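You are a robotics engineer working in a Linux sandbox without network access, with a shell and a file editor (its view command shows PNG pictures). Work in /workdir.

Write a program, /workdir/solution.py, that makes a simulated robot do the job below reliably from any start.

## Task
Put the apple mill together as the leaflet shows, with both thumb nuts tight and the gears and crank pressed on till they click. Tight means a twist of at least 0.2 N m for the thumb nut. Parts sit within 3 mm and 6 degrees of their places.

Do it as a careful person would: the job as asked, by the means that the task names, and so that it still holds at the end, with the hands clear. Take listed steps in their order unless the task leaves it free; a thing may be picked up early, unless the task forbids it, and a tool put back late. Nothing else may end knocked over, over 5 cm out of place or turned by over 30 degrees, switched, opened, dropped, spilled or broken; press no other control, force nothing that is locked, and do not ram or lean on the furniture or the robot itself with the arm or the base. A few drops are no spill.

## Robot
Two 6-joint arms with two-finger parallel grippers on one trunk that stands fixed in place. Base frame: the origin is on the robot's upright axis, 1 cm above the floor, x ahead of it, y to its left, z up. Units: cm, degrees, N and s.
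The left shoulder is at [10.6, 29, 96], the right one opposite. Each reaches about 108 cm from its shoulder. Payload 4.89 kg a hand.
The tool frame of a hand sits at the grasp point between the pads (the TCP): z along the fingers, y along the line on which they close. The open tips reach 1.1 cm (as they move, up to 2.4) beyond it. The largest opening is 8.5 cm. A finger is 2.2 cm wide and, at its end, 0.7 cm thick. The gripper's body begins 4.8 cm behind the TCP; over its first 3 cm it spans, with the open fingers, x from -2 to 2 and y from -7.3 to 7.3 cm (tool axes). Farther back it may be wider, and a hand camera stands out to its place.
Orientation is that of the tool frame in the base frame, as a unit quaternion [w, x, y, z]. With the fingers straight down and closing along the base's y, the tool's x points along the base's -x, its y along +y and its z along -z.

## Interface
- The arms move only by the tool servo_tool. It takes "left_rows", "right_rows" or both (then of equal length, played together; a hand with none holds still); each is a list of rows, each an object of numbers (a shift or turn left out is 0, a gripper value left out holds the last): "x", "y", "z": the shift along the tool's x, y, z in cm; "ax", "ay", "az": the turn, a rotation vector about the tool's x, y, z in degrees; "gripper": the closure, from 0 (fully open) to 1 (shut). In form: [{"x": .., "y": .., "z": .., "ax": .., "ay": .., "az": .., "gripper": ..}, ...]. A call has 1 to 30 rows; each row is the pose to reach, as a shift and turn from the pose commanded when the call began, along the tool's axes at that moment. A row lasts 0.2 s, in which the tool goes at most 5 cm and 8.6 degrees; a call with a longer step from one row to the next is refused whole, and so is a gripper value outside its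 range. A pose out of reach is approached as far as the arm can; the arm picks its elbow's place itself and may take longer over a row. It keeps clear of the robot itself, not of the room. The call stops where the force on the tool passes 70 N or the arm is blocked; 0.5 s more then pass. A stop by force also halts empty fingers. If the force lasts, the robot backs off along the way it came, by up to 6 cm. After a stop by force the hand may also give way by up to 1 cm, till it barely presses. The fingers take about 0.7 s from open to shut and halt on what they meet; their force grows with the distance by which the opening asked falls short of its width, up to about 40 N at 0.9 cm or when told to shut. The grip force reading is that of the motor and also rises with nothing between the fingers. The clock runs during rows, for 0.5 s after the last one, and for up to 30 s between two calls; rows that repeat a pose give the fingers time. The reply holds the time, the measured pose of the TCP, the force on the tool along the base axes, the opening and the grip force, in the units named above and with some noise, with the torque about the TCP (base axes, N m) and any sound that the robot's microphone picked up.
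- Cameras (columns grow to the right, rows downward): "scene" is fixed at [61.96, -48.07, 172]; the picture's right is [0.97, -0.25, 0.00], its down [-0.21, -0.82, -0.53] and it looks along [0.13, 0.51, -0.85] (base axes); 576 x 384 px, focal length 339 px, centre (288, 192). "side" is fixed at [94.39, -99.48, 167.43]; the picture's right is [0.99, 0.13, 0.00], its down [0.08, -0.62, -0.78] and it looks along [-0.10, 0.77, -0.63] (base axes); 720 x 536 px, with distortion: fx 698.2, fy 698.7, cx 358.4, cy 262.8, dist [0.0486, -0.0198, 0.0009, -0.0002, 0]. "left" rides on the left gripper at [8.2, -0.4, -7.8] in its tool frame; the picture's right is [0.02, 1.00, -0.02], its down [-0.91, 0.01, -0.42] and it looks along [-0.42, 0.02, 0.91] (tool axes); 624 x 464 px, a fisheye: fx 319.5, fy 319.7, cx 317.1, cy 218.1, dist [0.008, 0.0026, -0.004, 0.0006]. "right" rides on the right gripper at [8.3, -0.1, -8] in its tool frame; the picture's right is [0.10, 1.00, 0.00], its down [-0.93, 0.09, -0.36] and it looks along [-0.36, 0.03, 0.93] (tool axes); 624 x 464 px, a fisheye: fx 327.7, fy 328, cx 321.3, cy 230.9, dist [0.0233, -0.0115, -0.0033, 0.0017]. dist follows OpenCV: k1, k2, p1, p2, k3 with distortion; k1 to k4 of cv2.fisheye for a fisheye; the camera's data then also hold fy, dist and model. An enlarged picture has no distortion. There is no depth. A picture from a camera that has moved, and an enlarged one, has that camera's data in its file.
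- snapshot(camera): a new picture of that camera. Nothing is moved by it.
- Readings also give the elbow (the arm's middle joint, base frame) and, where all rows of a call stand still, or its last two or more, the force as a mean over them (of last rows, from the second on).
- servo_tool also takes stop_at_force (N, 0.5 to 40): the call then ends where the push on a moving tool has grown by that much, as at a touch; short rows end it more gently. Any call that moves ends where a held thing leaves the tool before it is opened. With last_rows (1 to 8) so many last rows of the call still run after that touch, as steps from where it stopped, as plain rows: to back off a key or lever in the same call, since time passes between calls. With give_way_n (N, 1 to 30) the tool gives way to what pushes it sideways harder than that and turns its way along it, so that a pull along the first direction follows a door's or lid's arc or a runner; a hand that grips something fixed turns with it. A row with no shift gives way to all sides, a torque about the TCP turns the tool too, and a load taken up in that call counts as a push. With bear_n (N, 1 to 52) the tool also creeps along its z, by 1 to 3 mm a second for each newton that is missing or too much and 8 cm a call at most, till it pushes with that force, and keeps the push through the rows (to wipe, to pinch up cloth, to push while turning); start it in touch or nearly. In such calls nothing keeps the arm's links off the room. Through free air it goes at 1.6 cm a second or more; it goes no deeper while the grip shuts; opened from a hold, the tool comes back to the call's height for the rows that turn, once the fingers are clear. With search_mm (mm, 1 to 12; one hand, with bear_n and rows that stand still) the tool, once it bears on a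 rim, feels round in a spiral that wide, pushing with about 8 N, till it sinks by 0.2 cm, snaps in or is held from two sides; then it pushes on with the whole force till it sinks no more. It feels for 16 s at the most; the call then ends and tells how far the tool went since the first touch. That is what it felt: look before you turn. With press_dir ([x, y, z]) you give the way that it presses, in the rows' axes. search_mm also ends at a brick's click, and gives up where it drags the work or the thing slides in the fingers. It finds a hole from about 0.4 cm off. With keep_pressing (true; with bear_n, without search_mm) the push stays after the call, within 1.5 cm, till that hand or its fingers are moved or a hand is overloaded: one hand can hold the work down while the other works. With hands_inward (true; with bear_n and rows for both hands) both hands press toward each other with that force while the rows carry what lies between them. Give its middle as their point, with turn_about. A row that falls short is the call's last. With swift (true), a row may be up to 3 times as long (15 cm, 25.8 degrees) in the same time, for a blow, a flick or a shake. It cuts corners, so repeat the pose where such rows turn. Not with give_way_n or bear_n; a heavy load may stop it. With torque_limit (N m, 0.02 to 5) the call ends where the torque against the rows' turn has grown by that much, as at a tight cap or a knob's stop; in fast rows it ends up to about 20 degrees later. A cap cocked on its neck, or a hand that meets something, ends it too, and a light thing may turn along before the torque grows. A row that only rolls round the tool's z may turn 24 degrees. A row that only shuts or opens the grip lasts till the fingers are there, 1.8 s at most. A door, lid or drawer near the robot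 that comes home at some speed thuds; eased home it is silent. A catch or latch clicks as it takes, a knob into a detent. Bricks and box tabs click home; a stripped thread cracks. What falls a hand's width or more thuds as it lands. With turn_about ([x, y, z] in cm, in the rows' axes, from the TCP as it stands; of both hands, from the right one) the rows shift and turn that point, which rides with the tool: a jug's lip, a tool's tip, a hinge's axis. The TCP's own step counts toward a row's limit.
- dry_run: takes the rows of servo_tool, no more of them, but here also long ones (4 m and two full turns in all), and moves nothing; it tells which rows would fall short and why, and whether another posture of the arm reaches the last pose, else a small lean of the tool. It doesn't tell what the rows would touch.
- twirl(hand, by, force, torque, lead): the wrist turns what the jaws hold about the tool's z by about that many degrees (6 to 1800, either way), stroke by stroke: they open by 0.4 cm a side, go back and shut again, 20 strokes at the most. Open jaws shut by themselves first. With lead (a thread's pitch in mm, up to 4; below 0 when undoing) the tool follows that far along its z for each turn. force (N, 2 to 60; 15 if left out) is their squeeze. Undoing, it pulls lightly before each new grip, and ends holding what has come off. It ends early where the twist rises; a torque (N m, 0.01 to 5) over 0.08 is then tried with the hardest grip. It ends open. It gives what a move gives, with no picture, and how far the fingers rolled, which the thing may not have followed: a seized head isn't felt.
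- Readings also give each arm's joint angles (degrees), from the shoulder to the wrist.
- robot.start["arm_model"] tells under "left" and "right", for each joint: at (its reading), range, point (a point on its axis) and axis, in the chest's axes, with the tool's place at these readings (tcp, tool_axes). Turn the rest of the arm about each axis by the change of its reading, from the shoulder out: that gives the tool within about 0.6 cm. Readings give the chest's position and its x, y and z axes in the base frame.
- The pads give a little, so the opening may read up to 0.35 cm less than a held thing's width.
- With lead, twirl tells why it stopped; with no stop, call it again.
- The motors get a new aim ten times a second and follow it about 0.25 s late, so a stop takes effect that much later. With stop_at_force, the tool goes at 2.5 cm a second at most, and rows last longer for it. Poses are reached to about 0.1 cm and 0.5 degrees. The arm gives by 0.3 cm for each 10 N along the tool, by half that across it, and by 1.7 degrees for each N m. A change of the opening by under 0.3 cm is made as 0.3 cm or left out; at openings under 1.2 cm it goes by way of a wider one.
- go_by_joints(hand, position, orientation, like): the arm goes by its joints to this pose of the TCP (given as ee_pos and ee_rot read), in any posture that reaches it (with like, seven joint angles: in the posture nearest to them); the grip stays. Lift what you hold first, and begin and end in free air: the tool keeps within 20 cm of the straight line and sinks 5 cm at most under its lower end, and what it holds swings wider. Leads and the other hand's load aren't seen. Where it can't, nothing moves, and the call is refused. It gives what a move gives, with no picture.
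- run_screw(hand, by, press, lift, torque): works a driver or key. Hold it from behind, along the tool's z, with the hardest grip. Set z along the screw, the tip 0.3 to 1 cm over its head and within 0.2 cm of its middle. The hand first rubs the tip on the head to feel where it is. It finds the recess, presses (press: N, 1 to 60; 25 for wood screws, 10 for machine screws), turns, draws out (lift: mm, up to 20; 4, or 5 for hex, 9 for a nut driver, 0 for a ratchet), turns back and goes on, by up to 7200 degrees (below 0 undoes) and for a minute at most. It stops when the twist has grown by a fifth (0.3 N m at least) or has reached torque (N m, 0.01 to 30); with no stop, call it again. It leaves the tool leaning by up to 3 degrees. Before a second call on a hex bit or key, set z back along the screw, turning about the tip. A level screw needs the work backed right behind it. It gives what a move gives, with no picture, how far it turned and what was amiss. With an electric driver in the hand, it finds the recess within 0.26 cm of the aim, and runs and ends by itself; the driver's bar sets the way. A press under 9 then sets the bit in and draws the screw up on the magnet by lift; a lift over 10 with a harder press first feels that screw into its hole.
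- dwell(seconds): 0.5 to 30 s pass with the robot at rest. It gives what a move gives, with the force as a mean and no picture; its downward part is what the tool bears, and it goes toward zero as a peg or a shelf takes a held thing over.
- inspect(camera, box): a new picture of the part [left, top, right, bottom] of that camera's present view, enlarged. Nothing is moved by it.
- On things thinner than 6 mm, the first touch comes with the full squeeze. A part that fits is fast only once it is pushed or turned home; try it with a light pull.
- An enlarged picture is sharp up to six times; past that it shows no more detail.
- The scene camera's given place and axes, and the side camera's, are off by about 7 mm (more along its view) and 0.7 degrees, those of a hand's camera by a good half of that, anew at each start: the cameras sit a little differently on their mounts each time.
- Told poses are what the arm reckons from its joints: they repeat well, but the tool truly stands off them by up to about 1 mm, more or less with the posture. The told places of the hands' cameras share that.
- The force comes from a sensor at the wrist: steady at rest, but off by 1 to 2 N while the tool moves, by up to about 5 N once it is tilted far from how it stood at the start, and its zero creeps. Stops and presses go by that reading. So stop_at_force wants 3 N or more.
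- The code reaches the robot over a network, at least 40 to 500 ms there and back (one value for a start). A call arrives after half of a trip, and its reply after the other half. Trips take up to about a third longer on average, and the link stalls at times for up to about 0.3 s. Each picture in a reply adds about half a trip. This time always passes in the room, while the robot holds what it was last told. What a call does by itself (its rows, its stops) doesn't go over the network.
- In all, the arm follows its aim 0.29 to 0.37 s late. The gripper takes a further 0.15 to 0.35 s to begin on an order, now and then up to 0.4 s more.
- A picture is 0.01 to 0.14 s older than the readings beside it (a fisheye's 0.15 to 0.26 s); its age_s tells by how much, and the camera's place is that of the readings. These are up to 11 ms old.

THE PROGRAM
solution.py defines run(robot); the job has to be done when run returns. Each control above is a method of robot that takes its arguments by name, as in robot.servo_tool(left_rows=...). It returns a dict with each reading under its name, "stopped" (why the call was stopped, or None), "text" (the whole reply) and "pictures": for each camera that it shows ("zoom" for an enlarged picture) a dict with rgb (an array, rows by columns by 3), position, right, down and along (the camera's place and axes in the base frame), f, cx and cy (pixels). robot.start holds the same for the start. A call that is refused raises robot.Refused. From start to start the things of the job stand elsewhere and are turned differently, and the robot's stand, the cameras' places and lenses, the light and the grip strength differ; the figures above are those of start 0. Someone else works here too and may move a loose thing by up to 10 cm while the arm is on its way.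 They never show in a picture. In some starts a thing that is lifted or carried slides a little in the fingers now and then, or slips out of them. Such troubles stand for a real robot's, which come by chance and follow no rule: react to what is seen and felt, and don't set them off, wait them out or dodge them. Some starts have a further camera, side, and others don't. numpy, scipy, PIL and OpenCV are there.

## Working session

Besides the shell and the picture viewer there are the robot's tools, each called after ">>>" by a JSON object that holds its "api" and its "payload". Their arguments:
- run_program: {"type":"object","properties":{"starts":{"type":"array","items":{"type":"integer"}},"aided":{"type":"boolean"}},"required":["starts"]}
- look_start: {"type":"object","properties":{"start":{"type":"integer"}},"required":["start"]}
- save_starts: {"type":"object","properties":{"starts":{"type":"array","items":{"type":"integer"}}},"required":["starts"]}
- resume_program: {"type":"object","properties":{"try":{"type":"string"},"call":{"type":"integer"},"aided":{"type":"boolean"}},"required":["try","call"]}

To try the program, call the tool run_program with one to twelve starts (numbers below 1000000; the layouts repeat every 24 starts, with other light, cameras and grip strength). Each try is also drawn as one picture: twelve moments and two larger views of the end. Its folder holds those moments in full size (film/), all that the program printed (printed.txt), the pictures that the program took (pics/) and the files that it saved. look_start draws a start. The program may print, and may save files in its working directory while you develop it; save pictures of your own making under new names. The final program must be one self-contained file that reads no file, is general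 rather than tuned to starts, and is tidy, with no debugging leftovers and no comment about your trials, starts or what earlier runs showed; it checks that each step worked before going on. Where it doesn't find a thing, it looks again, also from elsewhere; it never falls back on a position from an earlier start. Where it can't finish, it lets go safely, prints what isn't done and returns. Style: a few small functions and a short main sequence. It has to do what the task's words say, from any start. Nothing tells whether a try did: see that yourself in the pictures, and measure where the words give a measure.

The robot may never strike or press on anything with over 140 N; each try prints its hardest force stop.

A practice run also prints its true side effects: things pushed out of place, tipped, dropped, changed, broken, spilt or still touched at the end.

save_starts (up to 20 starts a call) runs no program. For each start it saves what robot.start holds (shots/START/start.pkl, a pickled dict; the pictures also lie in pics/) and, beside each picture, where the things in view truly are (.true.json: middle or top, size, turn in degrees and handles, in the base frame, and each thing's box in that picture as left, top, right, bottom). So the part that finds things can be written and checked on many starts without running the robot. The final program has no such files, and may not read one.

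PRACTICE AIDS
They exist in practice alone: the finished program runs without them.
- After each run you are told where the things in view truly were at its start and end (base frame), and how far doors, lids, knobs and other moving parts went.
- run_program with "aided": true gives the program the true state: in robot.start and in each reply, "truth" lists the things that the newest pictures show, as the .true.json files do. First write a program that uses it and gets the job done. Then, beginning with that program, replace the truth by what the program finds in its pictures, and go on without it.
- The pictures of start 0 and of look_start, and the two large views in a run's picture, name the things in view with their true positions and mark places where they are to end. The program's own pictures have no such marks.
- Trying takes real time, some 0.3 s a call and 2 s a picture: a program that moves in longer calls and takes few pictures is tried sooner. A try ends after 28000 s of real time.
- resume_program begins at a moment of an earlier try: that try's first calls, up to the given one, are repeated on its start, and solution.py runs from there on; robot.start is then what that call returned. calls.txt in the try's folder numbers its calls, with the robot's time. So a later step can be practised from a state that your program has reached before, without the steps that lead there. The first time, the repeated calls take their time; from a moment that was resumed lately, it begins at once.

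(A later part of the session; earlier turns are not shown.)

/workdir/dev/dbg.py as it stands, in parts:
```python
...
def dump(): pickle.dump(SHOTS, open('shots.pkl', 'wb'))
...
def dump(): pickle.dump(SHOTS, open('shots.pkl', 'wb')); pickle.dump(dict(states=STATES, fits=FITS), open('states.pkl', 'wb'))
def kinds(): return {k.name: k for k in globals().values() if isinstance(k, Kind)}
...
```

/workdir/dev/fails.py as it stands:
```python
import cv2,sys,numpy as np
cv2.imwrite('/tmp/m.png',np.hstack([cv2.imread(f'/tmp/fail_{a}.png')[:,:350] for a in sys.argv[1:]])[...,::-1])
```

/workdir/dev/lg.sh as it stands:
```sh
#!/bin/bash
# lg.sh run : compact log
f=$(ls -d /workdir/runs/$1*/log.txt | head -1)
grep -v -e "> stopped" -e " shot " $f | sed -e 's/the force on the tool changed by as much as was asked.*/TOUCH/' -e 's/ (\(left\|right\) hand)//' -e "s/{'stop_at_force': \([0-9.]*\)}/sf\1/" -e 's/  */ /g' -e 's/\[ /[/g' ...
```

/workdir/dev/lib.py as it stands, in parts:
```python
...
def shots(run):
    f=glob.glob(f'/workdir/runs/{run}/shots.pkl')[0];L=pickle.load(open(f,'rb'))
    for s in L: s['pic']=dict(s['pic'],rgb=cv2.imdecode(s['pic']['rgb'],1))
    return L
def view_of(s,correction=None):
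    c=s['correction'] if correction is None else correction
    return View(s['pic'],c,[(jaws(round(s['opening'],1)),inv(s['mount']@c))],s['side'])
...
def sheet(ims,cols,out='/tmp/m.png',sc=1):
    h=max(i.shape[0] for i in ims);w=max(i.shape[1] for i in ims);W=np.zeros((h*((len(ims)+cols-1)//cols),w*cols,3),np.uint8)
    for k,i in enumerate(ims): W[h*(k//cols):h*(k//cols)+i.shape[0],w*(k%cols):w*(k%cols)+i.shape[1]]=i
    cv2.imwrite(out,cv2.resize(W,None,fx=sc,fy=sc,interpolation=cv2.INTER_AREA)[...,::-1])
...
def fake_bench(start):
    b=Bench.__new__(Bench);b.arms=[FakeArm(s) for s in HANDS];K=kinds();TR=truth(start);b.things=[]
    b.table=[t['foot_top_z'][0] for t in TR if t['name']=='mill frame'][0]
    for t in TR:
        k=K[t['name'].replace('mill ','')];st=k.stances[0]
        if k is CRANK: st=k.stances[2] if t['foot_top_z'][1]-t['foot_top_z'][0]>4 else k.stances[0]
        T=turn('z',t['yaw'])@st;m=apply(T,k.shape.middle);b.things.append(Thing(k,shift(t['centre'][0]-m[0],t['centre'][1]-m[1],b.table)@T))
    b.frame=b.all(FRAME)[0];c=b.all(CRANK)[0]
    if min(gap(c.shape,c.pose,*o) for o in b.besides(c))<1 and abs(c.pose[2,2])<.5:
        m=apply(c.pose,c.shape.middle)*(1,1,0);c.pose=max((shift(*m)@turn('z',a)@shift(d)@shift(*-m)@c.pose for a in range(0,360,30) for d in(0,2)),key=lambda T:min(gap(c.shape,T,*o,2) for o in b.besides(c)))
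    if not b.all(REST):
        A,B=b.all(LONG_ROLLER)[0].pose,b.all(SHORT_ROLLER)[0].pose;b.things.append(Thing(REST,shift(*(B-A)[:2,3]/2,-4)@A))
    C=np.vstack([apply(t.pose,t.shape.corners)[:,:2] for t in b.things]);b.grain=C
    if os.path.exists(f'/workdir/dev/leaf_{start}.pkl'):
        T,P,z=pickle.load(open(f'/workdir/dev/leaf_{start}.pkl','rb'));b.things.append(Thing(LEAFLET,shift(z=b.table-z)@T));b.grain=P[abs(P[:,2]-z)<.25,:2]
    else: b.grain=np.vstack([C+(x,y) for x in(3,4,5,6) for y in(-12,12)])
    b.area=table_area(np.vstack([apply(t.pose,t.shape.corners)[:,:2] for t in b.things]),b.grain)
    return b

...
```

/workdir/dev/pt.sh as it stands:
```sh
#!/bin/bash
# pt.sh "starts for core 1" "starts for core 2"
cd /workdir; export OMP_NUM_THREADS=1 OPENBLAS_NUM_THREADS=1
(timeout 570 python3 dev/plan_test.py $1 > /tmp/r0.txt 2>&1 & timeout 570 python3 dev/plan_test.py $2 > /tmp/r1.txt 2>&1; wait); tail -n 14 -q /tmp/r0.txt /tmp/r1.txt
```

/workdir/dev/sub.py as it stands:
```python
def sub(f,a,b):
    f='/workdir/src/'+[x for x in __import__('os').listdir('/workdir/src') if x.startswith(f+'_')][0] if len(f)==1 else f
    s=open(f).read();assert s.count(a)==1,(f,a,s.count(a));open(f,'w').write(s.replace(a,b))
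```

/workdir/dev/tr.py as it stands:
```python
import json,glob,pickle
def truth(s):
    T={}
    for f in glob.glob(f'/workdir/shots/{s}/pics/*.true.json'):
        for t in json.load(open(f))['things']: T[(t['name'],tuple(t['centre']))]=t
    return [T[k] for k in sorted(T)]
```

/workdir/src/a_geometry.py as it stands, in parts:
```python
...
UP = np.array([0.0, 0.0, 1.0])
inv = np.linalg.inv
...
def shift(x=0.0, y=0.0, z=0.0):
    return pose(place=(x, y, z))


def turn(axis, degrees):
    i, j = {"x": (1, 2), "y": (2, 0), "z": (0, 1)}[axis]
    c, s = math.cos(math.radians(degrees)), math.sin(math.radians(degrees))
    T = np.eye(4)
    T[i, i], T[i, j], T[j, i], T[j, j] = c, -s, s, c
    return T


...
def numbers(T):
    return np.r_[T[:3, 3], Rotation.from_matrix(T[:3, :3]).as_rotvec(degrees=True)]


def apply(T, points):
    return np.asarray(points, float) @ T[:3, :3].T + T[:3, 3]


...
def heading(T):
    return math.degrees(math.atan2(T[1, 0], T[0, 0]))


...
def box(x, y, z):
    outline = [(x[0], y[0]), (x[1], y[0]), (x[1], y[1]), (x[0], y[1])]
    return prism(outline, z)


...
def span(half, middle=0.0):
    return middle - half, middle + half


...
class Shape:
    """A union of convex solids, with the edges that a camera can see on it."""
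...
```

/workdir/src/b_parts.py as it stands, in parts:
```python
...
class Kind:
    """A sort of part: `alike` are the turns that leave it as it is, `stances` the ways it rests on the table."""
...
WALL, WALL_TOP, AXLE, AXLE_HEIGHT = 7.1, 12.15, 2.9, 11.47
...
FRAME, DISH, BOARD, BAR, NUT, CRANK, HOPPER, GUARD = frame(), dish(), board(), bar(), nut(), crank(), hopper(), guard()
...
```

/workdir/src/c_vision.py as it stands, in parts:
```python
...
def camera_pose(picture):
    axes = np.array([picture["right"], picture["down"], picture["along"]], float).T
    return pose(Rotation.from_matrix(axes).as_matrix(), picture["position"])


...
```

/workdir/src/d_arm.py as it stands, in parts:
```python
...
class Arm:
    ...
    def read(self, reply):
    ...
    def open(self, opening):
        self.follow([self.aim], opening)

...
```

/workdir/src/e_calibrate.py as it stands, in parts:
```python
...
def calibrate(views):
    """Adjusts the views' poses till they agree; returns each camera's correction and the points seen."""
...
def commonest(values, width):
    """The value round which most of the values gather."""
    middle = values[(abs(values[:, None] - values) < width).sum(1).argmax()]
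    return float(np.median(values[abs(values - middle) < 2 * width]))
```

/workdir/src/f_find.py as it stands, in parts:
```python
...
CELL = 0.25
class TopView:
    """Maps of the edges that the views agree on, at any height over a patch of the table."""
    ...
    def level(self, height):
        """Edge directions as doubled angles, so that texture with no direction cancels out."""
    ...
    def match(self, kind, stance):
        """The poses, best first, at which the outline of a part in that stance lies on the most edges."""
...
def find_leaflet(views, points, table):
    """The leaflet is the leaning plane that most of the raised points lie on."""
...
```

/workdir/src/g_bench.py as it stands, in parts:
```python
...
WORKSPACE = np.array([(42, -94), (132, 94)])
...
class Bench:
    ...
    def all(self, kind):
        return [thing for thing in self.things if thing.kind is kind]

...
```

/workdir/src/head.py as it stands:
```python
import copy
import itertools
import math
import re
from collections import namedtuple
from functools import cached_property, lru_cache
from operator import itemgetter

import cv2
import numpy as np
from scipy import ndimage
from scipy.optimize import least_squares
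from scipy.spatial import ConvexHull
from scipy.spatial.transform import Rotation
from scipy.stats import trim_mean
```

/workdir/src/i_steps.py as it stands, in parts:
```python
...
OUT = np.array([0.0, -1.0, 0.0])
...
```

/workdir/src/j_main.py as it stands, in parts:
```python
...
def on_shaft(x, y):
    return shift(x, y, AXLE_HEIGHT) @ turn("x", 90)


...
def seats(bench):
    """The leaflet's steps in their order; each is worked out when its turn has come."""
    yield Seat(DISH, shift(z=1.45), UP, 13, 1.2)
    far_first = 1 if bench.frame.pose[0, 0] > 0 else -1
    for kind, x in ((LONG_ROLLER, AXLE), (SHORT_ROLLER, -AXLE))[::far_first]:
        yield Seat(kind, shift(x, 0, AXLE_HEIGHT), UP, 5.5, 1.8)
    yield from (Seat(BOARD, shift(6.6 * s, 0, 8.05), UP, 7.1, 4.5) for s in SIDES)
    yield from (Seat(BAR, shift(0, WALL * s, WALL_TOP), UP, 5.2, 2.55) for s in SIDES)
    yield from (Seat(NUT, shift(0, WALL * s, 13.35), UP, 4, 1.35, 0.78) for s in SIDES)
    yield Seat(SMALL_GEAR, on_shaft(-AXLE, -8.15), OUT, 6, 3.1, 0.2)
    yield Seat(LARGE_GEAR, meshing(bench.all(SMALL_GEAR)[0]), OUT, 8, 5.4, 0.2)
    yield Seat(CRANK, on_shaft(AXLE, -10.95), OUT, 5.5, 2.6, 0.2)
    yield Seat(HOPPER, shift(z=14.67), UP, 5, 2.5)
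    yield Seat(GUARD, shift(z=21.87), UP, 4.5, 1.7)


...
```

```bash
cd /workdir && dev/lg.sh 019 165 > /tmp/l.txt; wc -l /tmp/l.txt; grep -v "fit " /tmp/l.txt | sed -e 's/ at \[[^]]*\]//' | head -175
```

```text
213 /tmp/l.txt
 4 plan small gear left 5.5 direct [74.27 33.67 84.62] tool z [.56 -.52 -.64] [.11 -.63 -.77]
 8 #151 r 30 err [.12 .01 .14 -.11 -.34 .23] F [-.4 1.2 -.5] w 2.5 
 9 #152 r 3 err [-.04 .03 .01 -.11 -.23 .23] F [-.9 1.1 -.4] w 2.5 
 12 #153 l 22 err [. -.13 -.07 .02 .05 -.02] F [. .1 1.9] w 3.98 
 15 #155 l 3 err [.01 -.04 -.08 .12 .06 .07] F [.2 .1 1.5] w 3.98 
 17 #156 l 12 sf6 err [.02 -.04 -.01 .12 .06 .07] F [.1 .4 2.2] w 3.98 
 18 #157 l 1 err [.02 -.04 -.01 .12 .06 .07] F [.2 .7 2.] w 2.3 
 20 #158 l 7 sf16 err [.01 -.01 . .12 .06 .07] F [.6 . -.4] w 2.3 
 26 #159 l 30 err [0 -.03 .01 0 -.17 -.1] F [.7 .1 .6] w 2.26 
 28 #160 l 5 err [.08 -.03 .05 -.06 -.17 .05] F [1.1 .4 .7] w 2.26 
 32 #162 l 8 sf6 err [-.07 -.05 .03 -.12 -.22 -.02] F [.5 .7 .3] w 2.26 
 33 hover off [.09 -.04 .06 0 -.08 .24]
 34 #164 l 2 sf6 err [. .01 .03 -.12 -.07 -.05] F [.8 .5 .2] w 2.26 
 35 hover off [.03 .04 0 .01 .04 .25]
 35 checkpoint 165 hover small gear
 45 #166 l 28 sf6 err [-.18 -.03 -.13 -.01 -.03 -.18] F [.6 2. -.7] w 2.26 stopped in row 28: TOUCH
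 45 distance .12
 46 distance .11
 49 #168 l 2 err [-.31 -.05 -.23 .2 -.23 -.03] F [-.9 11.4 -.5] w 2.26 
 51 #169 l 2 err [-.36 -.08 -.32 .27 -.15 -.01] F [-.7 13.4 -.5] w 2.26 
 51 > heard: snap
 53 #170 l 2 err [. -.03 -.01 -.17 -.19 .03] F [.4 1.4 -.8] w 2.26 
 54 #171 l 1 err [.01 -.02 -.02 -.17 -.19 .03] F [.3 .4 1.7] w 3.2 
 55 #172 l 5 err [.01 -.04 .03 -.17 -.19 .03] F [.6 -.2 1.2] w 3.2 
 56 seated small gear .46 [-.01 -.03 .06 -.2 .61 .62]
 56 checkpoint 173 done small gear
 57 plan large gear left 6.0 direct [68.49 32.44 84.59] tool z [.61 -.19 -.77] [.02 -.77 -.63]
 61 #174 l 29 err [.03 .06 .12 -.06 .24 .1] F [.1 .1 1.2] w 4.02 
 64 #176 l 3 err [-.01 .03 -.02 -.19 .25 -.03] F [-.5 .1 1.3] w 4.02 
 65 #177 l 12 sf6 err [.01 -.03 -.03 -.19 .25 -.03] F [. .1 1.5] w 4.02 
 67 #178 l 1 err [.01 -.03 -.03 -.19 .2 -.03] F [.2 . 1.2] w 2.18 
 69 #179 l 7 sf16 err [.03 -.03 .01 -.19 .2 -.03] F [-.1 -.2 -1.7] w 2.18 
 76 #180 l 30 err [.03 .05 .07 -.02 -.01 .09] F [.8 -.2 -.3] w 2.18 
 79 #181 l 9 err [.02 0 -.03 -.01 -.15 -.13] F [1. .2 .4] w 2.18 
 83 #183 l 7 sf6 err [.02 . -.05 .19 -.07 .28] F [.9 .5 .5] w 2.18 
 84 hover off [-.06 .04 .02 .08 -.03 -.18]
 84 checkpoint 184 hover large gear
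 96 #185 l 30 sf6 err [-.01 .02 -.03 .16 -.11 .27] F [.4 1.1 -1.4] w 2.18 
 104 #186 l 17 sf6 err [-.08 .02 -.13 -.1 .05 .02] F [.6 5.4 -.8] w 2.18 
 104 distance .05
 106 distance -.0
 109 #188 l 2 err [-.23 -.01 -.3 .2 -.07 .07] F [-1.1 11.6 .2] w 2.18 
 111 #189 l 2 err [-.32 -.03 -.38 .2 -.07 .07] F [-.6 13.7 -.7] w 2.18 
 111 > heard: snap
 114 #190 l 2 err [-.02 -.01 .02 -.08 .06 -.03] F [.6 1.4 -1.3] w 2.18 
 115 #191 l 1 err [-.02 0 .01 -.08 .06 -.03] F [.7 .8 2.5] w 3.16 
 116 #192 l 5 err [0 .09 -.02 .06 .08 .04] F [.4 -.3 1.9] w 3.16 
 117 seated large gear .47 [-.01 .06 0 .22 .57 .58]
 117 checkpoint 193 done large gear
 118 plan crank left 18.2 stopover [63. 6. 73.16] tool z [-.4 -.58 -.71] [.46 -.54 -.71]
 122 #194 l 24 err [-.04 -.14 -.04 .04 -.17 -.24] F [1. . 1.8] w 4.17 
 125 #196 l 3 err [-.09 -.02 -.05 -.02 -.11 -.09] F [.7 .3 2.] w 4.17 
 127 #197 l 12 sf6 err [-.05 . -.07 -.02 -.11 -.09] F [1.1 .9 1.8] w 4.17 
 128 #198 l 1 err [-.04 .01 -.05 -.07 -.01 -.11] F [1.5 .6 1.9] w 2.61 
 130 #199 l 7 sf16 err [-.01 -.01 -.01 -.02 -.11 -.09] F [.9 .2 .5] w 2.61 
 135 #200 l 27 err [.05 0 . -.23 .3 -.17] F [.7 .5 1.3] w 2.61 
 138 #202 l 6 sf6 err [.01 -.01 .04 -.17 -.17 -.2] F [.5 .6 1.6] w 2.61 
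 141 #203 l 12 sf4 err [-.39 .02 -.37 -.23 -.19 .05] F [.7 .4 2.8] w 2.61 stopped in row 9: TOUCH
 142 #204 l 1 err [0 .01 -.01 -.04 -.02 -.1] F [.5 .4 2.2] w 3.35 
 143 #205 l 5 err [.05 -.02 .01 -.04 -.02 -.1] F [.3 -.4 1.8] w 3.35 
 145 plan crank left 6.6 direct [67.99 35.21 84.55] tool z [.54 .45 -.71] [.12 -.7 -.71]
 148 #207 l 24 err [.04 -.01 -.02 -.06 -.14 .03] F [-.2 -.3 -.6] w 4.17 
 151 #209 l 3 err [-.01 0 .01 -.1 -.15 -.01] F [-.7 -.5 -.7] w 4.17 
 153 #210 l 12 sf6 err [. -.05 -.07 -.1 -.15 -.01] F [-.8 -.3 -.5] w 4.17 
 155 #211 l 1 err [0 -.05 -.05 -.1 -.15 -.01] F [-.9 -.5 -.4] w 2.61 
 156 #212 l 7 sf16 err [0 .02 .02 -.07 -.25 .] F [-.2 . -1.9] w 2.61 
 163 #213 l 30 err [.03 .1 .02 .17 -.02 -.12] F [1.2 .9 1.6] w 2.61 
 164 #214 l 3 err [.04 -.05 .03 .17 -.02 -.12] F [.8 .3 1.6] w 2.61 
 169 #216 l 7 sf6 err [.01 .02 .05 -.06 -.06 -.28] F [.5 .8 .9] w 2.61 
 170 hover off [. -.02 -.03 .07 .31 .21]
 170 checkpoint 217 hover crank
 180 #218 l 24 sf6 err [.29 -.01 -.3 .19 -.05 .06] F [.1 2.3 1.4] w 2.61 stopped in row 23: TOUCH
 180 distance .32
 181 distance .32
 185 #220 l 2 err [.25 -.03 -.29 -.19 .39 -.05] F [-1.3 11.7 .9] w 2.61 
 187 #221 l 2 err [.39 -.03 -.42 -.19 .39 -.05] F [-1.9 15.5 2.5] w 2.61 
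 190 #222 l 2 err [.01 -.03 -.02 . 0 .] F [.9 3.6 1.7] w 2.61 
 195 #224 r 1 err [-.02 .02 . 0 -.2 .2] F [-.2 1.2 .5] w .0 
 211 #225 r 28 err [.09 -.23 -.05 .32 .15 .06] F [-2.5 1.5 .5] w .0 
 218 #226 r 10 sf5 err [.06 -.07 -.04 .32 .15 .06] F [-2.8 1.1 .9] w .0 
 229 #227 r 18 sf4 err [.15 -.02 -.2 .22 .19 .07] F [-2.2 .9 .6] w .0 stopped in row 18: TOUCH
 232 #228 l 2 err [.29 .02 -.26 -.07 .26 -.06] F [-1.7 9.8 1.6] w 2.61 
 236 #229 l 2 err [.41 . -.41 -.05 .44 .02] F [-1.8 15.3 .8] w 2.61 
 239 #230 l 2 err [.54 -.02 -.56 -.19 .51 -.09] F [-2.3 19. .6] w 2.61 
 243 #231 l 2 err [.57 -.01 -.63 -.02 .7 -.07] F [-3.4 21.4 .5] w 2.61 
 246 #232 l 2 err [.62 -.02 -.69 -.14 .74 -.12] F [-4.3 25.4 .1] w 2.61 
 250 #233 l 2 err [.75 -.02 -.81 -.14 .74 -.12] F [-5.3 28.1 1.3] w 2.61 
 253 #234 l 2 err [.78 -.06 -.83 .01 .96 -.16] F [-7.6 30.1 -.7] w 2.61 
 257 #235 l 2 err [.81 -.05 -.9 -.07 1.03 -.13] F [-7.1 31.2 -.8] w 2.61 
 260 #236 l 2 err [.93 -.06 -1.02 .03 1.14 -.08] F [-8.3 34.5 .8] w 2.61 
 264 #237 l 2 err [.9 -.03 -1. .03 1.14 -.08] F [-9.1 35.3 -.8] w 2.61 
 268 #238 l 2 err [1. -.05 -1.1 -.01 1.32 -.14] F [-9.3 40.2 .6] w 2.61 
 271 #239 l 2 err [1.06 -.04 -1.18 .01 1.29 -.07] F [-8.8 41.4 .6] w 2.61 
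 271 > heard: snap
 275 #240 l 2 err [.04 -.04 -.01 -.18 -.28 -.29] F [1.3 3.2 .7] w 2.61 
 279 #241 r 6 err [.02 0 .01 .15 -.02 .13] F [-2.9 1.5 -.2] w .0 
 282 #242 l 1 err [.04 -.02 -.01 .18 -.26 .18] F [.6 .7 1.8] w 3.35 
 283 #243 l 5 err [.09 -.06 -.03 .15 -.17 .11] F [.9 .1 1.5] w 3.35 
 284 seated crank .74 [-.06 .02 .19 -.64 -.03 .1]
 284 checkpoint 244 done crank
 285 plan hopper left .6 direct [73. 24.05 87.86] tool z [-.03 -.28 -.96] [.05 -.27 -.96]
 290 #245 r 29 err [.09 -.01 . .23 -.11 0] F [-.2 1. .] w .0 
 293 #246 l 16 err [-.01 .05 .04 .15 .13 -.06] F [.7 . .4] w 2.15 
 296 #248 l 3 err [0 0 .05 .07 .08 -.08] F [.9 . 1.1] w 2.15 
 299 #249 l 11 sf6 err [-.05 .03 .03 .07 .08 -.08] F [.7 .4 .9] w 2.15 
 300 #250 l 1 err [-.03 .03 .02 .07 .1 .03] F [.4 .6 1.] w .55 
 302 #251 l 7 sf16 err [-.02 -.01 .04 -.06 -.03 -.07] F [.6 .6 -1.8] w .55 
 307 #252 l 18 err [-.02 .02 -.03 .08 .23 .14] F [.8 .5 -1.1] w .55 
 312 #254 l 7 sf6 err [.09 .02 -.03 .31 -.17 .01] F [.8 .2 -1.] w .55 
 313 hover off [-.09 -.02 .06 -.26 -.08 .05]
 315 #256 l 2 sf6 err [-.01 .05 -.02 .08 -.09 .01] F [1. .1 -.8] w .55 
 316 hover off [. .09 -.01 -.11 -.07 .09]
 316 checkpoint 257 hover hopper
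 322 #258 l 15 sf6 err [-.08 .01 -.14 .25 -.19 -.02] F [.3 .1 .4] w .55 
 322 distance -.14
 324 distance -.23
 327 #260 l 1 err [-.05 .02 -.04 .2 -.19 -.02] F [.8 .4 .4] w 1.4 
 328 #261 l 5 err [.04 .02 -.01 .2 -.19 -.02] F [1. .2 .3] w 1.4 
 329 seated hopper .78 [.08 .06 -.25 -.18 -.07 .03]
 329 checkpoint 262 done hopper
 329 plan finger guard left .0 direct [73.05 24.2 95.08] tool z [0 . -1.] [0 . -1.]
 333 #263 l 20 err [-.03 .03 .01 -.05 .19 -.01] F [1. .2 .] w 4.02 
 336 #265 l 3 err [.04 0 .05 -.05 .17 .02] F [.6 .3 .4] w 4.02 
 338 #266 l 11 sf6 err [.01 -.01 .02 -.05 .17 .02] F [.8 .5 .1] w 4.02 
 339 #267 l 1 err [.01 -.01 .01 -.05 .17 .02] F [.6 -.1 .6] w 2.42 
 341 #268 l 7 sf16 err [-.01 -.03 .05 -.05 .17 .02] F [.3 .1 -1.4] w 2.42 
 348 #269 l 25 err [.06 -.03 .05 .07 .15 .17] F [.6 .1 -.5] w 2.42 
 353 #271 l 7 sf6 err [.06 -.03 .05 .07 .16 .2] F [.5 .2 -.8] w 2.42 
 354 hover off [-.07 -.04 -.04 -.02 .2 -.16]
 354 checkpoint 272 hover finger guard
 358 #273 l 11 sf6 err [.04 -.03 -1.4 .1 -.17 .21] F [.3 . .7] w 2.42 stopped in row 6: TOUCH
 358 distance 1.1
 371 #274 l 3 {'bear_n': 8, 'search_mm': 3, 'press_dir': [.00012730501359627526, .0018152422956943884, .9999983443430498]} err F [.1 .5 1.3] w
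 371 > the left tool went since the first touch: [.04, .16, -1.29]
 372 distance -.2
 375 #276 l 1 err [. . . -.01 .11 .] F [.6 .5 .5] w 3.16 
 376 #277 l 5 err [-.03 -.01 .02 -.01 .11 0] F [.5 .5 -.4] w 3.16 
 377 seated finger guard .88 [.07 .11 .02 -.4 -.06 -.05]
 377 checkpoint 278 done finger guard
 380 #279 l 18 err [. -.06 -.06 .11 .23 -.11] F [1. .1 -.3] w 3.16 
```

View /workdir/runs/019_start3/film.png

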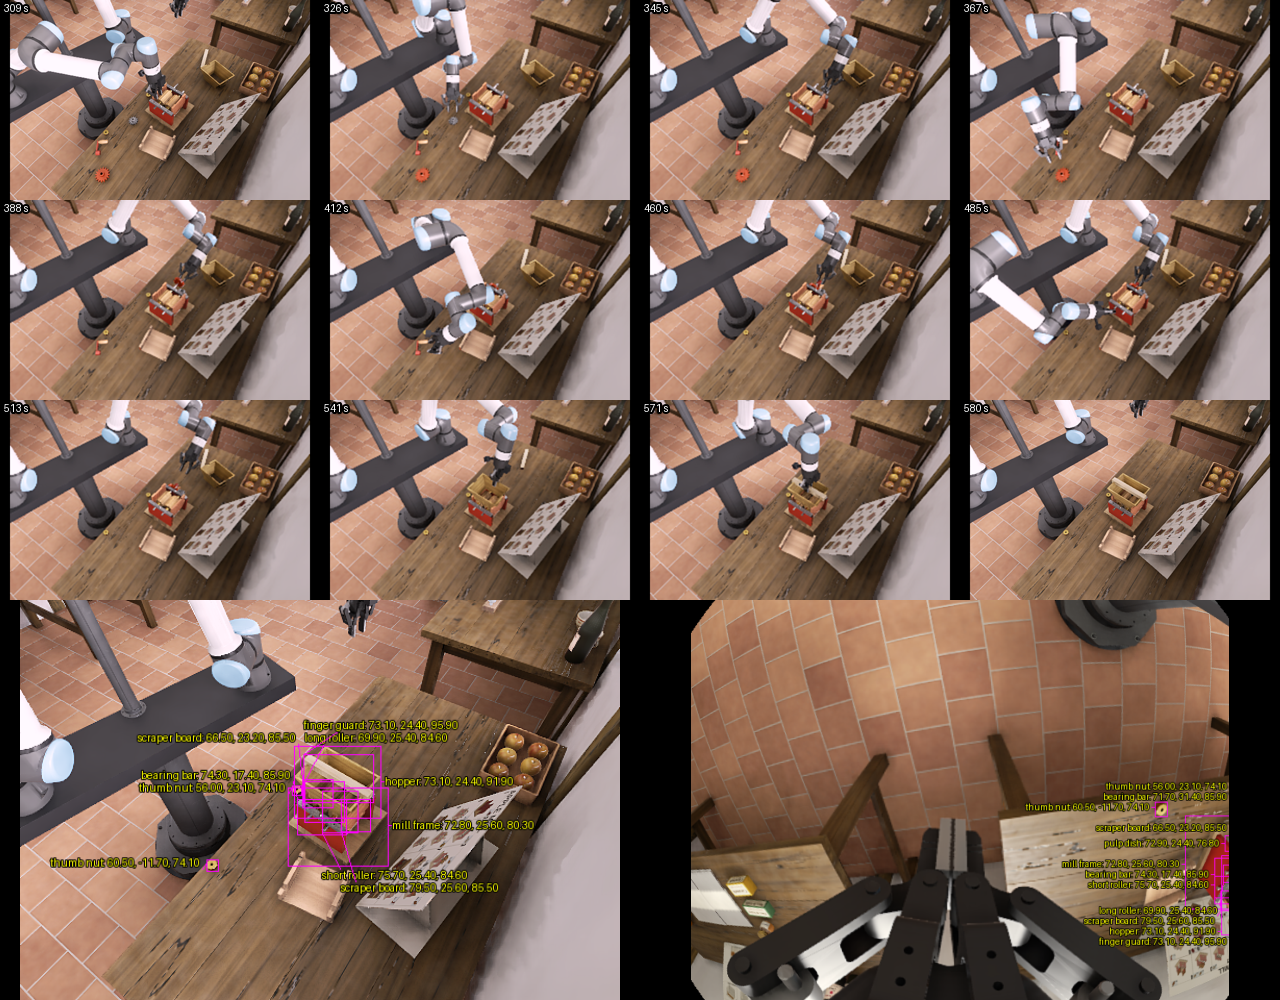

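```bash
cd /workdir && grep -A1 -B3 -e "hover off" -e "seated" /tmp/l.txt | grep "fit " | cut -c1-90 | tail -32; python3 - <<'EOF'
exec(open('dev/sub.py').read())
sub('j','on_shaft(AXLE, -10.95), OUT, 5.5, 2.6, 0.2)','on_shaft(AXLE, -11.1), OUT, 5.3, 2.4, 0.2)')
sub('j','shift(z=14.67), UP, 5, 2.5)','shift(z=14.48), UP, 5.2, 2.7)')
sub('j','shift(z=21.87), UP, 4.5, 1.7)','bench.all(HOPPER)[0].seat @ shift(z=7.2), UP, 4.5, 1.7)')
EOF
dev/pt.sh "0 1 4 6" "10 11 4m 0m 5"; python3 dev/fails.py 0 1 4 6 10
```

```text
 33 fit small gear .54 205 [-.01 .01 .03 -.16 -.06 -.1]
 33 fit small gear .54 203 [-.03 .02 .04 -.14 -.18 -.08]
 33 fit frame .76 301 [.01 -.02 0 -.14 .03 -.02]
 35 fit small gear .53 205 [-.01 .02 .03 -.14 -.06 -.08]
 35 fit small gear .53 203 [-.03 .02 .04 -.09 -.21 -.09]
 35 fit frame .75 316 [-.01 .01 .01 -.11 .02 .01]
 56 fit frame .71 395 [-.01 .04 -.04 .04 -.01 -.04]
 56 fit small gear .46 287 [-.01 -.03 .06 -.2 .61 .62]
 84 fit large gear .53 327 [-.05 .03 .09 -.19 .1 -.03]
 84 fit large gear .53 330 [-.08 .03 .1 -.19 .21 -.06]
 84 fit frame .82 267 [-.01 .02 -.03 .06 . .06]
 117 fit frame .84 372 [.02 .06 . .02 . -.04]
 117 fit large gear .47 390 [-.01 .06 0 .22 .57 .58]
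 170 fit crank .71 182 [. -.04 .02 .05 -.17 -.25]
 170 fit crank .71 185 [0 -.04 .03 .13 -.15 -.24]
 170 fit frame .74 294 [-.01 -.02 .01 .02 -.04 -.09]
 284 fit frame .78 341 [.01 .82 .01 .04 -.01 .88]
 284 fit crank .74 239 [-.06 .02 .19 -.64 -.03 .1]
 313 fit hopper .75 393 [.06 -.02 -.06 -.18 -.02 .07]
 313 fit hopper .76 391 [.07 -.03 -.07 -.23 -.05 .09]
 313 fit frame .68 229 [-.03 0 -.02 -.01 -.01 .]
 316 fit hopper .75 393 [.06 -.02 -.06 -.17 -.01 .07]
 316 fit hopper .75 391 [.06 -.03 -.07 -.24 -.04 .09]
 316 fit frame .68 204 [.03 .01 . -.04 .01 -.04]
 329 fit frame .78 198 [.03 -.01 0 -.12 -.01 -.05]
 329 fit hopper .78 534 [.08 .06 -.25 -.18 -.07 .03]
 354 fit finger guard .86 77 [.06 .02 -.04 -.11 -.05 .07]
 354 fit finger guard .82 70 [-.18 .02 -.05 -.12 -.04 .08]
 354 fit frame .86 42 [.02 -.01 0 . .01 .01]
 377 fit frame .82 79 [.05 . 0 . 0 -.01]
 377 fit finger guard .88 116 [.07 .11 .02 -.4 -.06 -.05]
0 [83. 11.] -84 -> [72.  8.] -165 geaL0 fraL0 disL0 rolL0 rolL3 boaL1 boaL1 hopL2 barR3 barR2 nutR9> nutL1 nutR1 geaL6 geaL6 FAIL there is no way to move the crank 13 s
1 [ 94. -18.] -14 -> [ 72. -18.] -30 craL0 fraR0 disL0 rolR0 rolR3 boaL1 boaR4 barR2 barR2 nutR1 nutR1 FAIL there is no way to move the small gear 7 s
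4 [84. 19.] -75 -> [74. 16.] -165 nutL0 fraL0 disL0 rolL0 rolL7 boaL1 boaL1 FAIL there is no room for the hopper 5 s
6 [ 84. -11.] -98 -> [ 84. -11.] -98  FAIL there is no room for the pulp dish 1 s
10 [85. -8.] -92 -> [ 78. -12.] -150 geaL0 fraR0 disR0 rolR0 rolR3 boaL2 boaL2 barR2 barR3 nutL1 nutR1 geaL6 geaL6 FAIL there is no way to move the crank 9 s
11 [82. -8.] -81 -> [80. -8.] -150 fraL0 disR0 rolL0 rolL4 boaL2 boaL2 barR2 barR2 hopR1 nutR9> nutL1 nutR1 geaL5 FAIL the other hand can't get behind the frame 7 s
4m [ 84. -19.] -105 -> [ 74. -16.] -15 nutR0 fraR0 disR0 FAIL there is no way to move the long roller 7 s
0m [ 83. -11.] -96 -> [ 80. -12.] 180 fraR0 disR0 rolR0 rolR3 boaR1 boaR1 barL3 FAIL there is no room for the hopper 5 s
5 [81. -4.] -98 -> [78. -2.] 0 fraR0 disL0 rolL0 rolL4 boaL1 boaL2 barR2 barR5 nutR1 nutL1 hopR1 geaR7 geaR6 hopR1 craR17> craR6 hopR1 guaL0 ok 8 s
```

View /tmp/m.png

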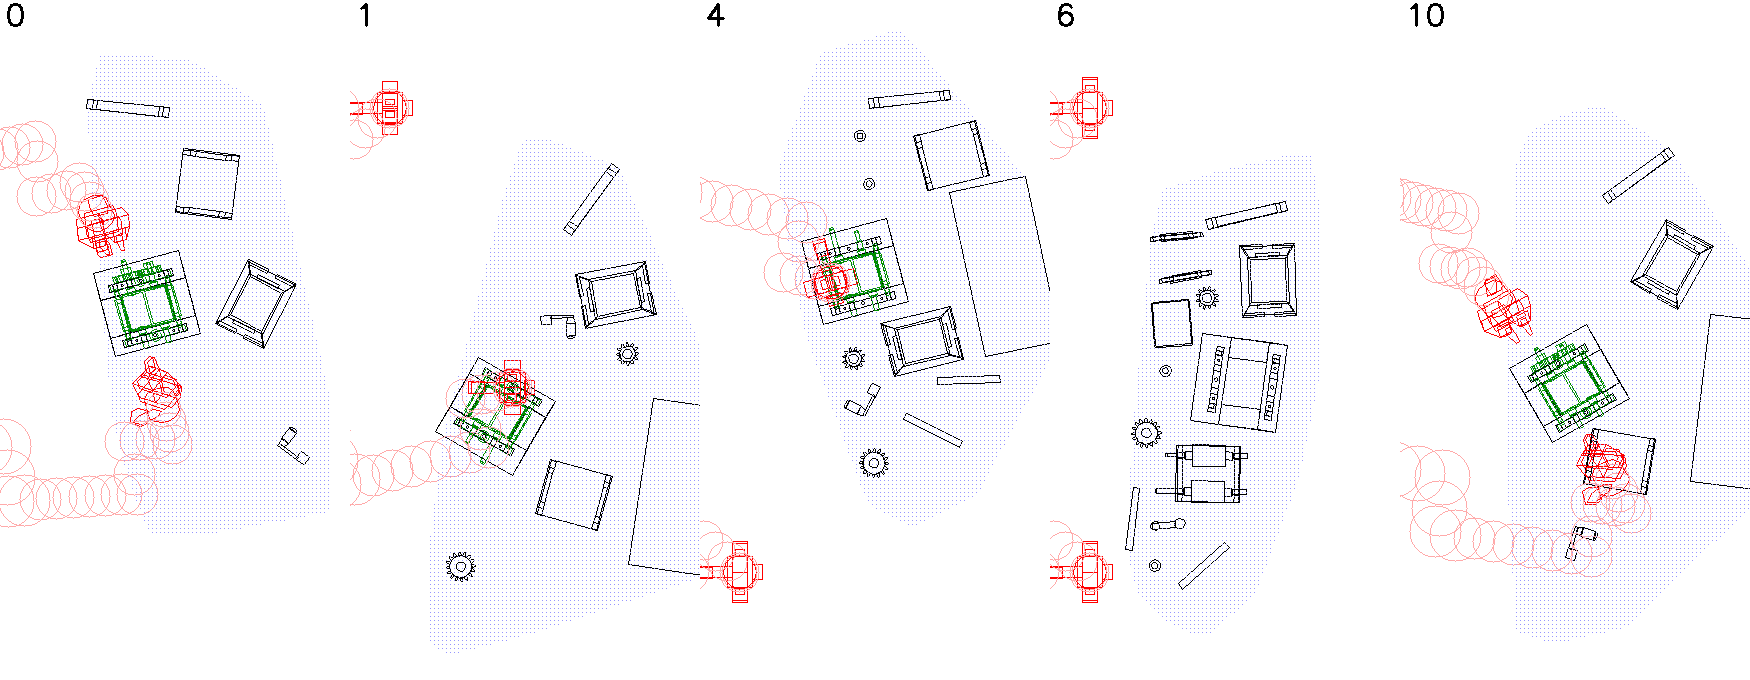

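```bash
cd /workdir && cat > dev/sv.py <<'EOF'
exec(open('/workdir/dev/lib.py').read())
def survey_of(run):
    f=f'/tmp/sv_{run}.pkl';L=shots(run+'*')
    L=[s for s in L if s['pose'][2,3]>107.5 and s['pose'][2,3]<110.5][:14]
    views=[view_of(s,np.eye(4)) for s in L]
    if not os.path.exists(f):
        c,P=calibrate(views);pickle.dump((c,P,[v.pose for v in views]),open(f,'wb'))
    c,P,ps=pickle.load(open(f,'rb'))
    for v,p in zip(views,ps): v.pose=p
    over=((P[:,:2]>WORKSPACE[0])&(P[:,:2]<WORKSPACE[1])).all(1)&(P[:,2]>40)
    return views,P,commonest(P[over,2],.12)
EOF
cat > /tmp/t.py <<'EOF'
exec(open('/workdir/dev/sv.py').read())
ims=[]
for run in ['013_start1','013_start34','013_start4','013_start7','013_start8','017']:
    views,P,z=survey_of(run);top=TopView(views,(36,-104),np.array((132,104)),z);a,b=top.level(0)
    hsv=np.dstack([(np.arctan2(b,a)%(2*np.pi))*90/np.pi,np.full(a.shape,255),np.clip(np.hypot(a,b)*700,0,255)]).astype(np.uint8)
    ims.append(cv2.cvtColor(hsv,cv2.COLOR_HSV2RGB)[::-1])
sheet(ims,6,sc=.75)
EOF
python3 /tmp/t.py
```

```text
(no output)
```

View /tmp/m.png

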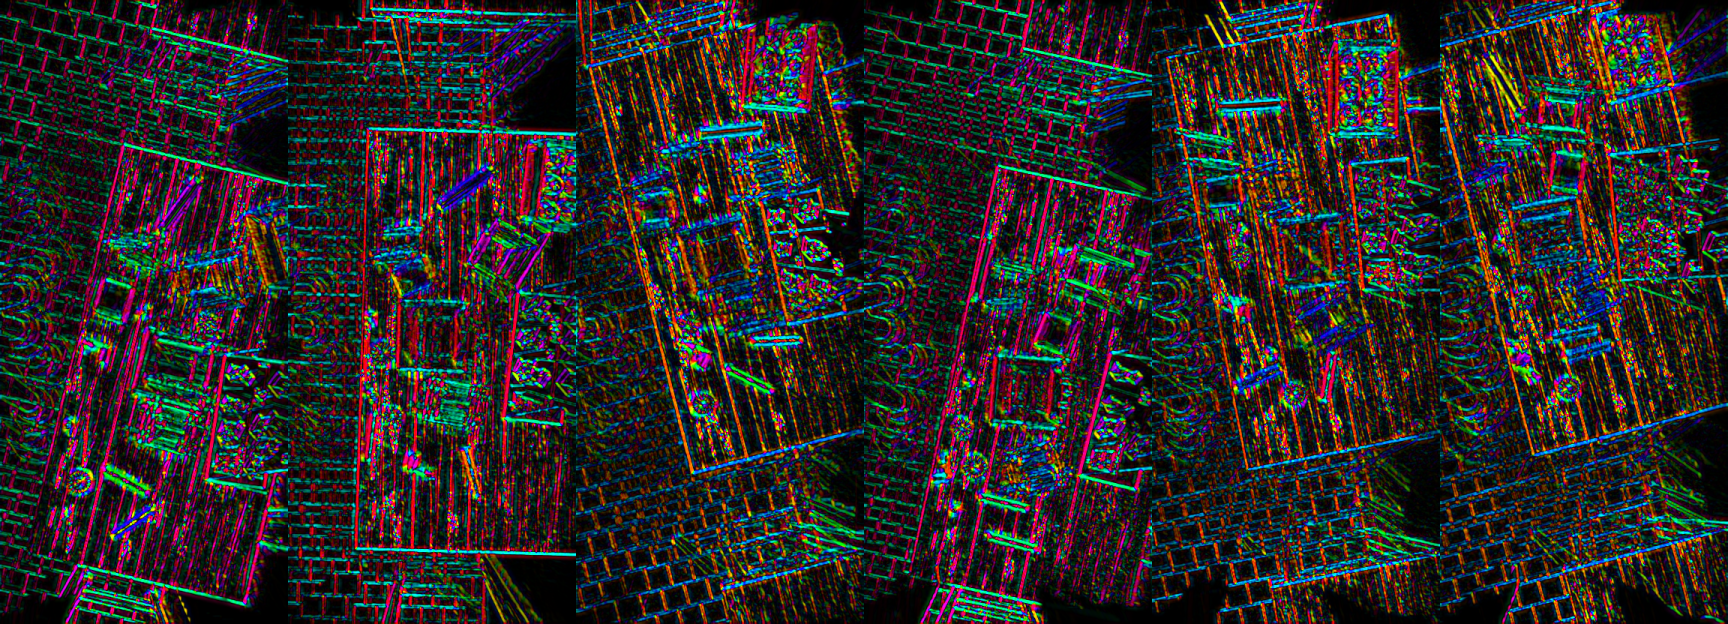

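```bash
cd /workdir && cat > /tmp/t.py <<'EOF'
exec(open('/workdir/dev/sv.py').read())
TABLE = Kind("table", Shape([box(span(36), span(70), (-0.01, 0))], step=1.5))
ims=[]
for run in ['013_start1','013_start34','013_start4','013_start7','013_start8','017']:
    views,P,z=survey_of(run);top=TopView(views,*WORKSPACE,z);t=time.time()
    m=top.match(TABLE,np.eye(4));print(run,round(time.time()-t),[(round(float(s),2),T[:2,3].round(1).tolist(),round(heading(T),1)) for s,T in m[:4]])
    T=m[0][1];L=find_leaflet(views,P,z)[0];T=T@turn('z',180*(T[0,0]<0));s=int(run.split('start')[-1]) if 'start' in run else 3
    print('  leaflet',numbers(inv(T)@L),'frame',[(apply(inv(T),t['centre']),round(t['yaw']-heading(T))) for t in truth(s) if t['name']=='mill frame'])
    a,b=top.level(0);im=np.dstack([np.clip(np.hypot(a,b)*700,0,255)]*3).astype(np.uint8)
    cv2.polylines(im,[np.int32((apply(T,TABLE.shape.solids[0].low)[:,:2]-top.low)/CELL)],1,(255,0,0),1);ims.append(im[::-1])
sheet(ims,6,sc=.8)
EOF
python3 /tmp/t.py
```

```text
013_start1 2 [(0.2, [96.0, -20.8], 166.9), (0.18, [99.0, -21.5], 166.0), (0.18, [114.0, -25.0], 166.9), (0.15, [74.5, -15.5], 166.4)]
  leaflet [ 14.67 -11.48   0.01  -0.05  -0.13   4.53] frame [(array([-3.12,  1.07,  7.08]), -1)]
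013_start34 2 [(0.3, [96.5, -10.0], 178.2), (0.22, [115.0, -10.5], 178.2), (0.21, [91.0, -9.8], 178.7), (0.21, [129.5, -44.8], 88.5)]
  leaflet [13.83 -4.14 -0.02 -0.05  0.29 -4.96] frame [(array([-13.04,   1.2 ,   7.1 ]), -90)]
013_start4 2 [(0.22, [92.5, 23.0], 14.5), (0.18, [95.2, 11.8], 14.0), (0.18, [99.0, -3.0], 14.0), (0.18, [97.2, 4.2], 14.0)]
  leaflet [ 7.46 -8.93  0.01  0.07 -0.15 -2.14] frame [(array([-10.1 ,  -1.94,   7.17]), -89)]
013_start7 2 [(0.19, [100.8, -27.2], 167.7), (0.14, [52.0, -0.2], 167.7), (0.14, [119.0, -31.2], 167.7), (0.13, [66.8, -20.0], 167.7)]
  leaflet [13.16 -4.28  0.02  0.   -0.03 -2.19] frame [(array([-11.25,  -1.68,   7.14]), -82)]
013_start8 2 [(0.21, [89.8, 23.0], 10.9), (0.17, [91.5, 13.2], 10.9), (0.17, [97.2, -16.2], 10.9), (0.17, [96.8, -13.0], 10.9)]
  leaflet [14.98  2.44  0.03  0.06 -0.33 -4.6 ] frame [(array([-1.52, -2.86,  7.16]), 85)]
017 2 [(0.18, [125.8, 4.5], 104.7), (0.15, [84.2, 29.0], 14.9), (0.14, [96.0, -16.0], 14.5), (0.14, [94.2, -9.8], 14.5)]
  leaflet [-34.04 -24.01   0.01   0.2   -0.13  80.58] frame [(array([-34.58, -45.99,   7.15]), -95)]
```

View /tmp/m.png

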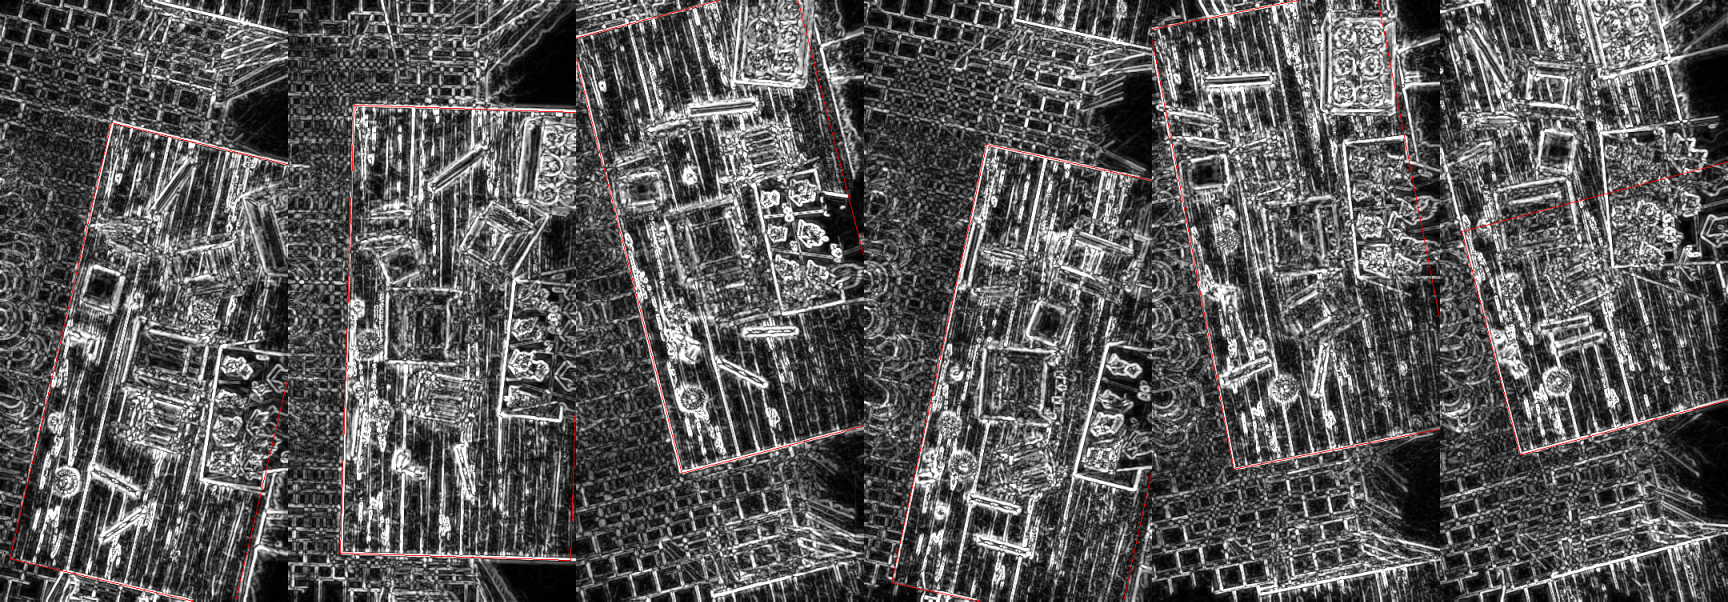

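```bash
cd /workdir && cat dev/tr.py; cat > /tmp/t.py <<'EOF'
exec(open('/workdir/dev/lib.py').read())
import json
known={1:(96,-20.8,-13.1),10:(96.5,-10,-1.8),4:(92.5,23,14.5),7:(100.8,-27.2,-12.3),8:(89.8,23,10.9),3:(84.2,29,14.9)}
for s in range(12):
    j=json.load(open(f'shots/{s}/pics/000_scene.json'));C=camera_pose(j)
    print(s,C[:3,3],round(heading(C),1), numbers(inv(shift(*known[s][:2])@turn('z',known[s][2]))@C) if s in known else '',sorted({t['name'] for t in truth(s)}-{k for k in kinds()}))
EOF
python3 /tmp/t.py
```

```text
import json,glob,pickle
def truth(s):
    T={}
    for f in glob.glob(f'/workdir/shots/{s}/pics/*.true.json'):
        for t in json.load(open(f))['things']: T[(t['name'],tuple(t['centre']))]=t
    return [T[k] for k in sorted(T)]
0 [ 61.96 -48.07 172.  ] -14.2  ['mill frame']
1 [ 61.91  55.95 175.12] -158.1 [-50.6   67.03 175.12 -48.95 155.09 -48.48] ['mill frame']
2 [ 69.66  49.19 172.22] -166.1  ['mill frame']
3 [117.61 -19.27 174.17] 48.5 [  19.87  -55.24  174.17 -138.7   -41.93   13.64] ['mill frame']
4 [ 50.79 -60.99 148.69] -22.6 [ -61.41  -70.87  148.69 -127.03   42.58  -18.65] ['mill frame']
5 [ 26.12 -74.31 142.53] -34.1  ['mill frame']
6 [122.77  80.28 175.76] 145.9  ['mill frame']
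7 [ 59.43  61.82 203.88] -157.4 [-59.38  78.16 203.88 -48.91 155.72 -47.44] ['mill frame']
8 [ 62.07 -59.12 158.57] -6.1 [ -42.76  -75.39  158.57 -136.03   20.35   -7.96] ['mill frame']
9 [ 63.18 -66.55 154.1 ] -17.9  ['mill frame']
10 [ 50.26  53.35 176.47] -143.6 [-48.21  61.87 176.47 -53.43 154.12 -45.52] ['mill frame']
11 [ 53.04  80.5  139.54] -158.1  ['mill frame']
```

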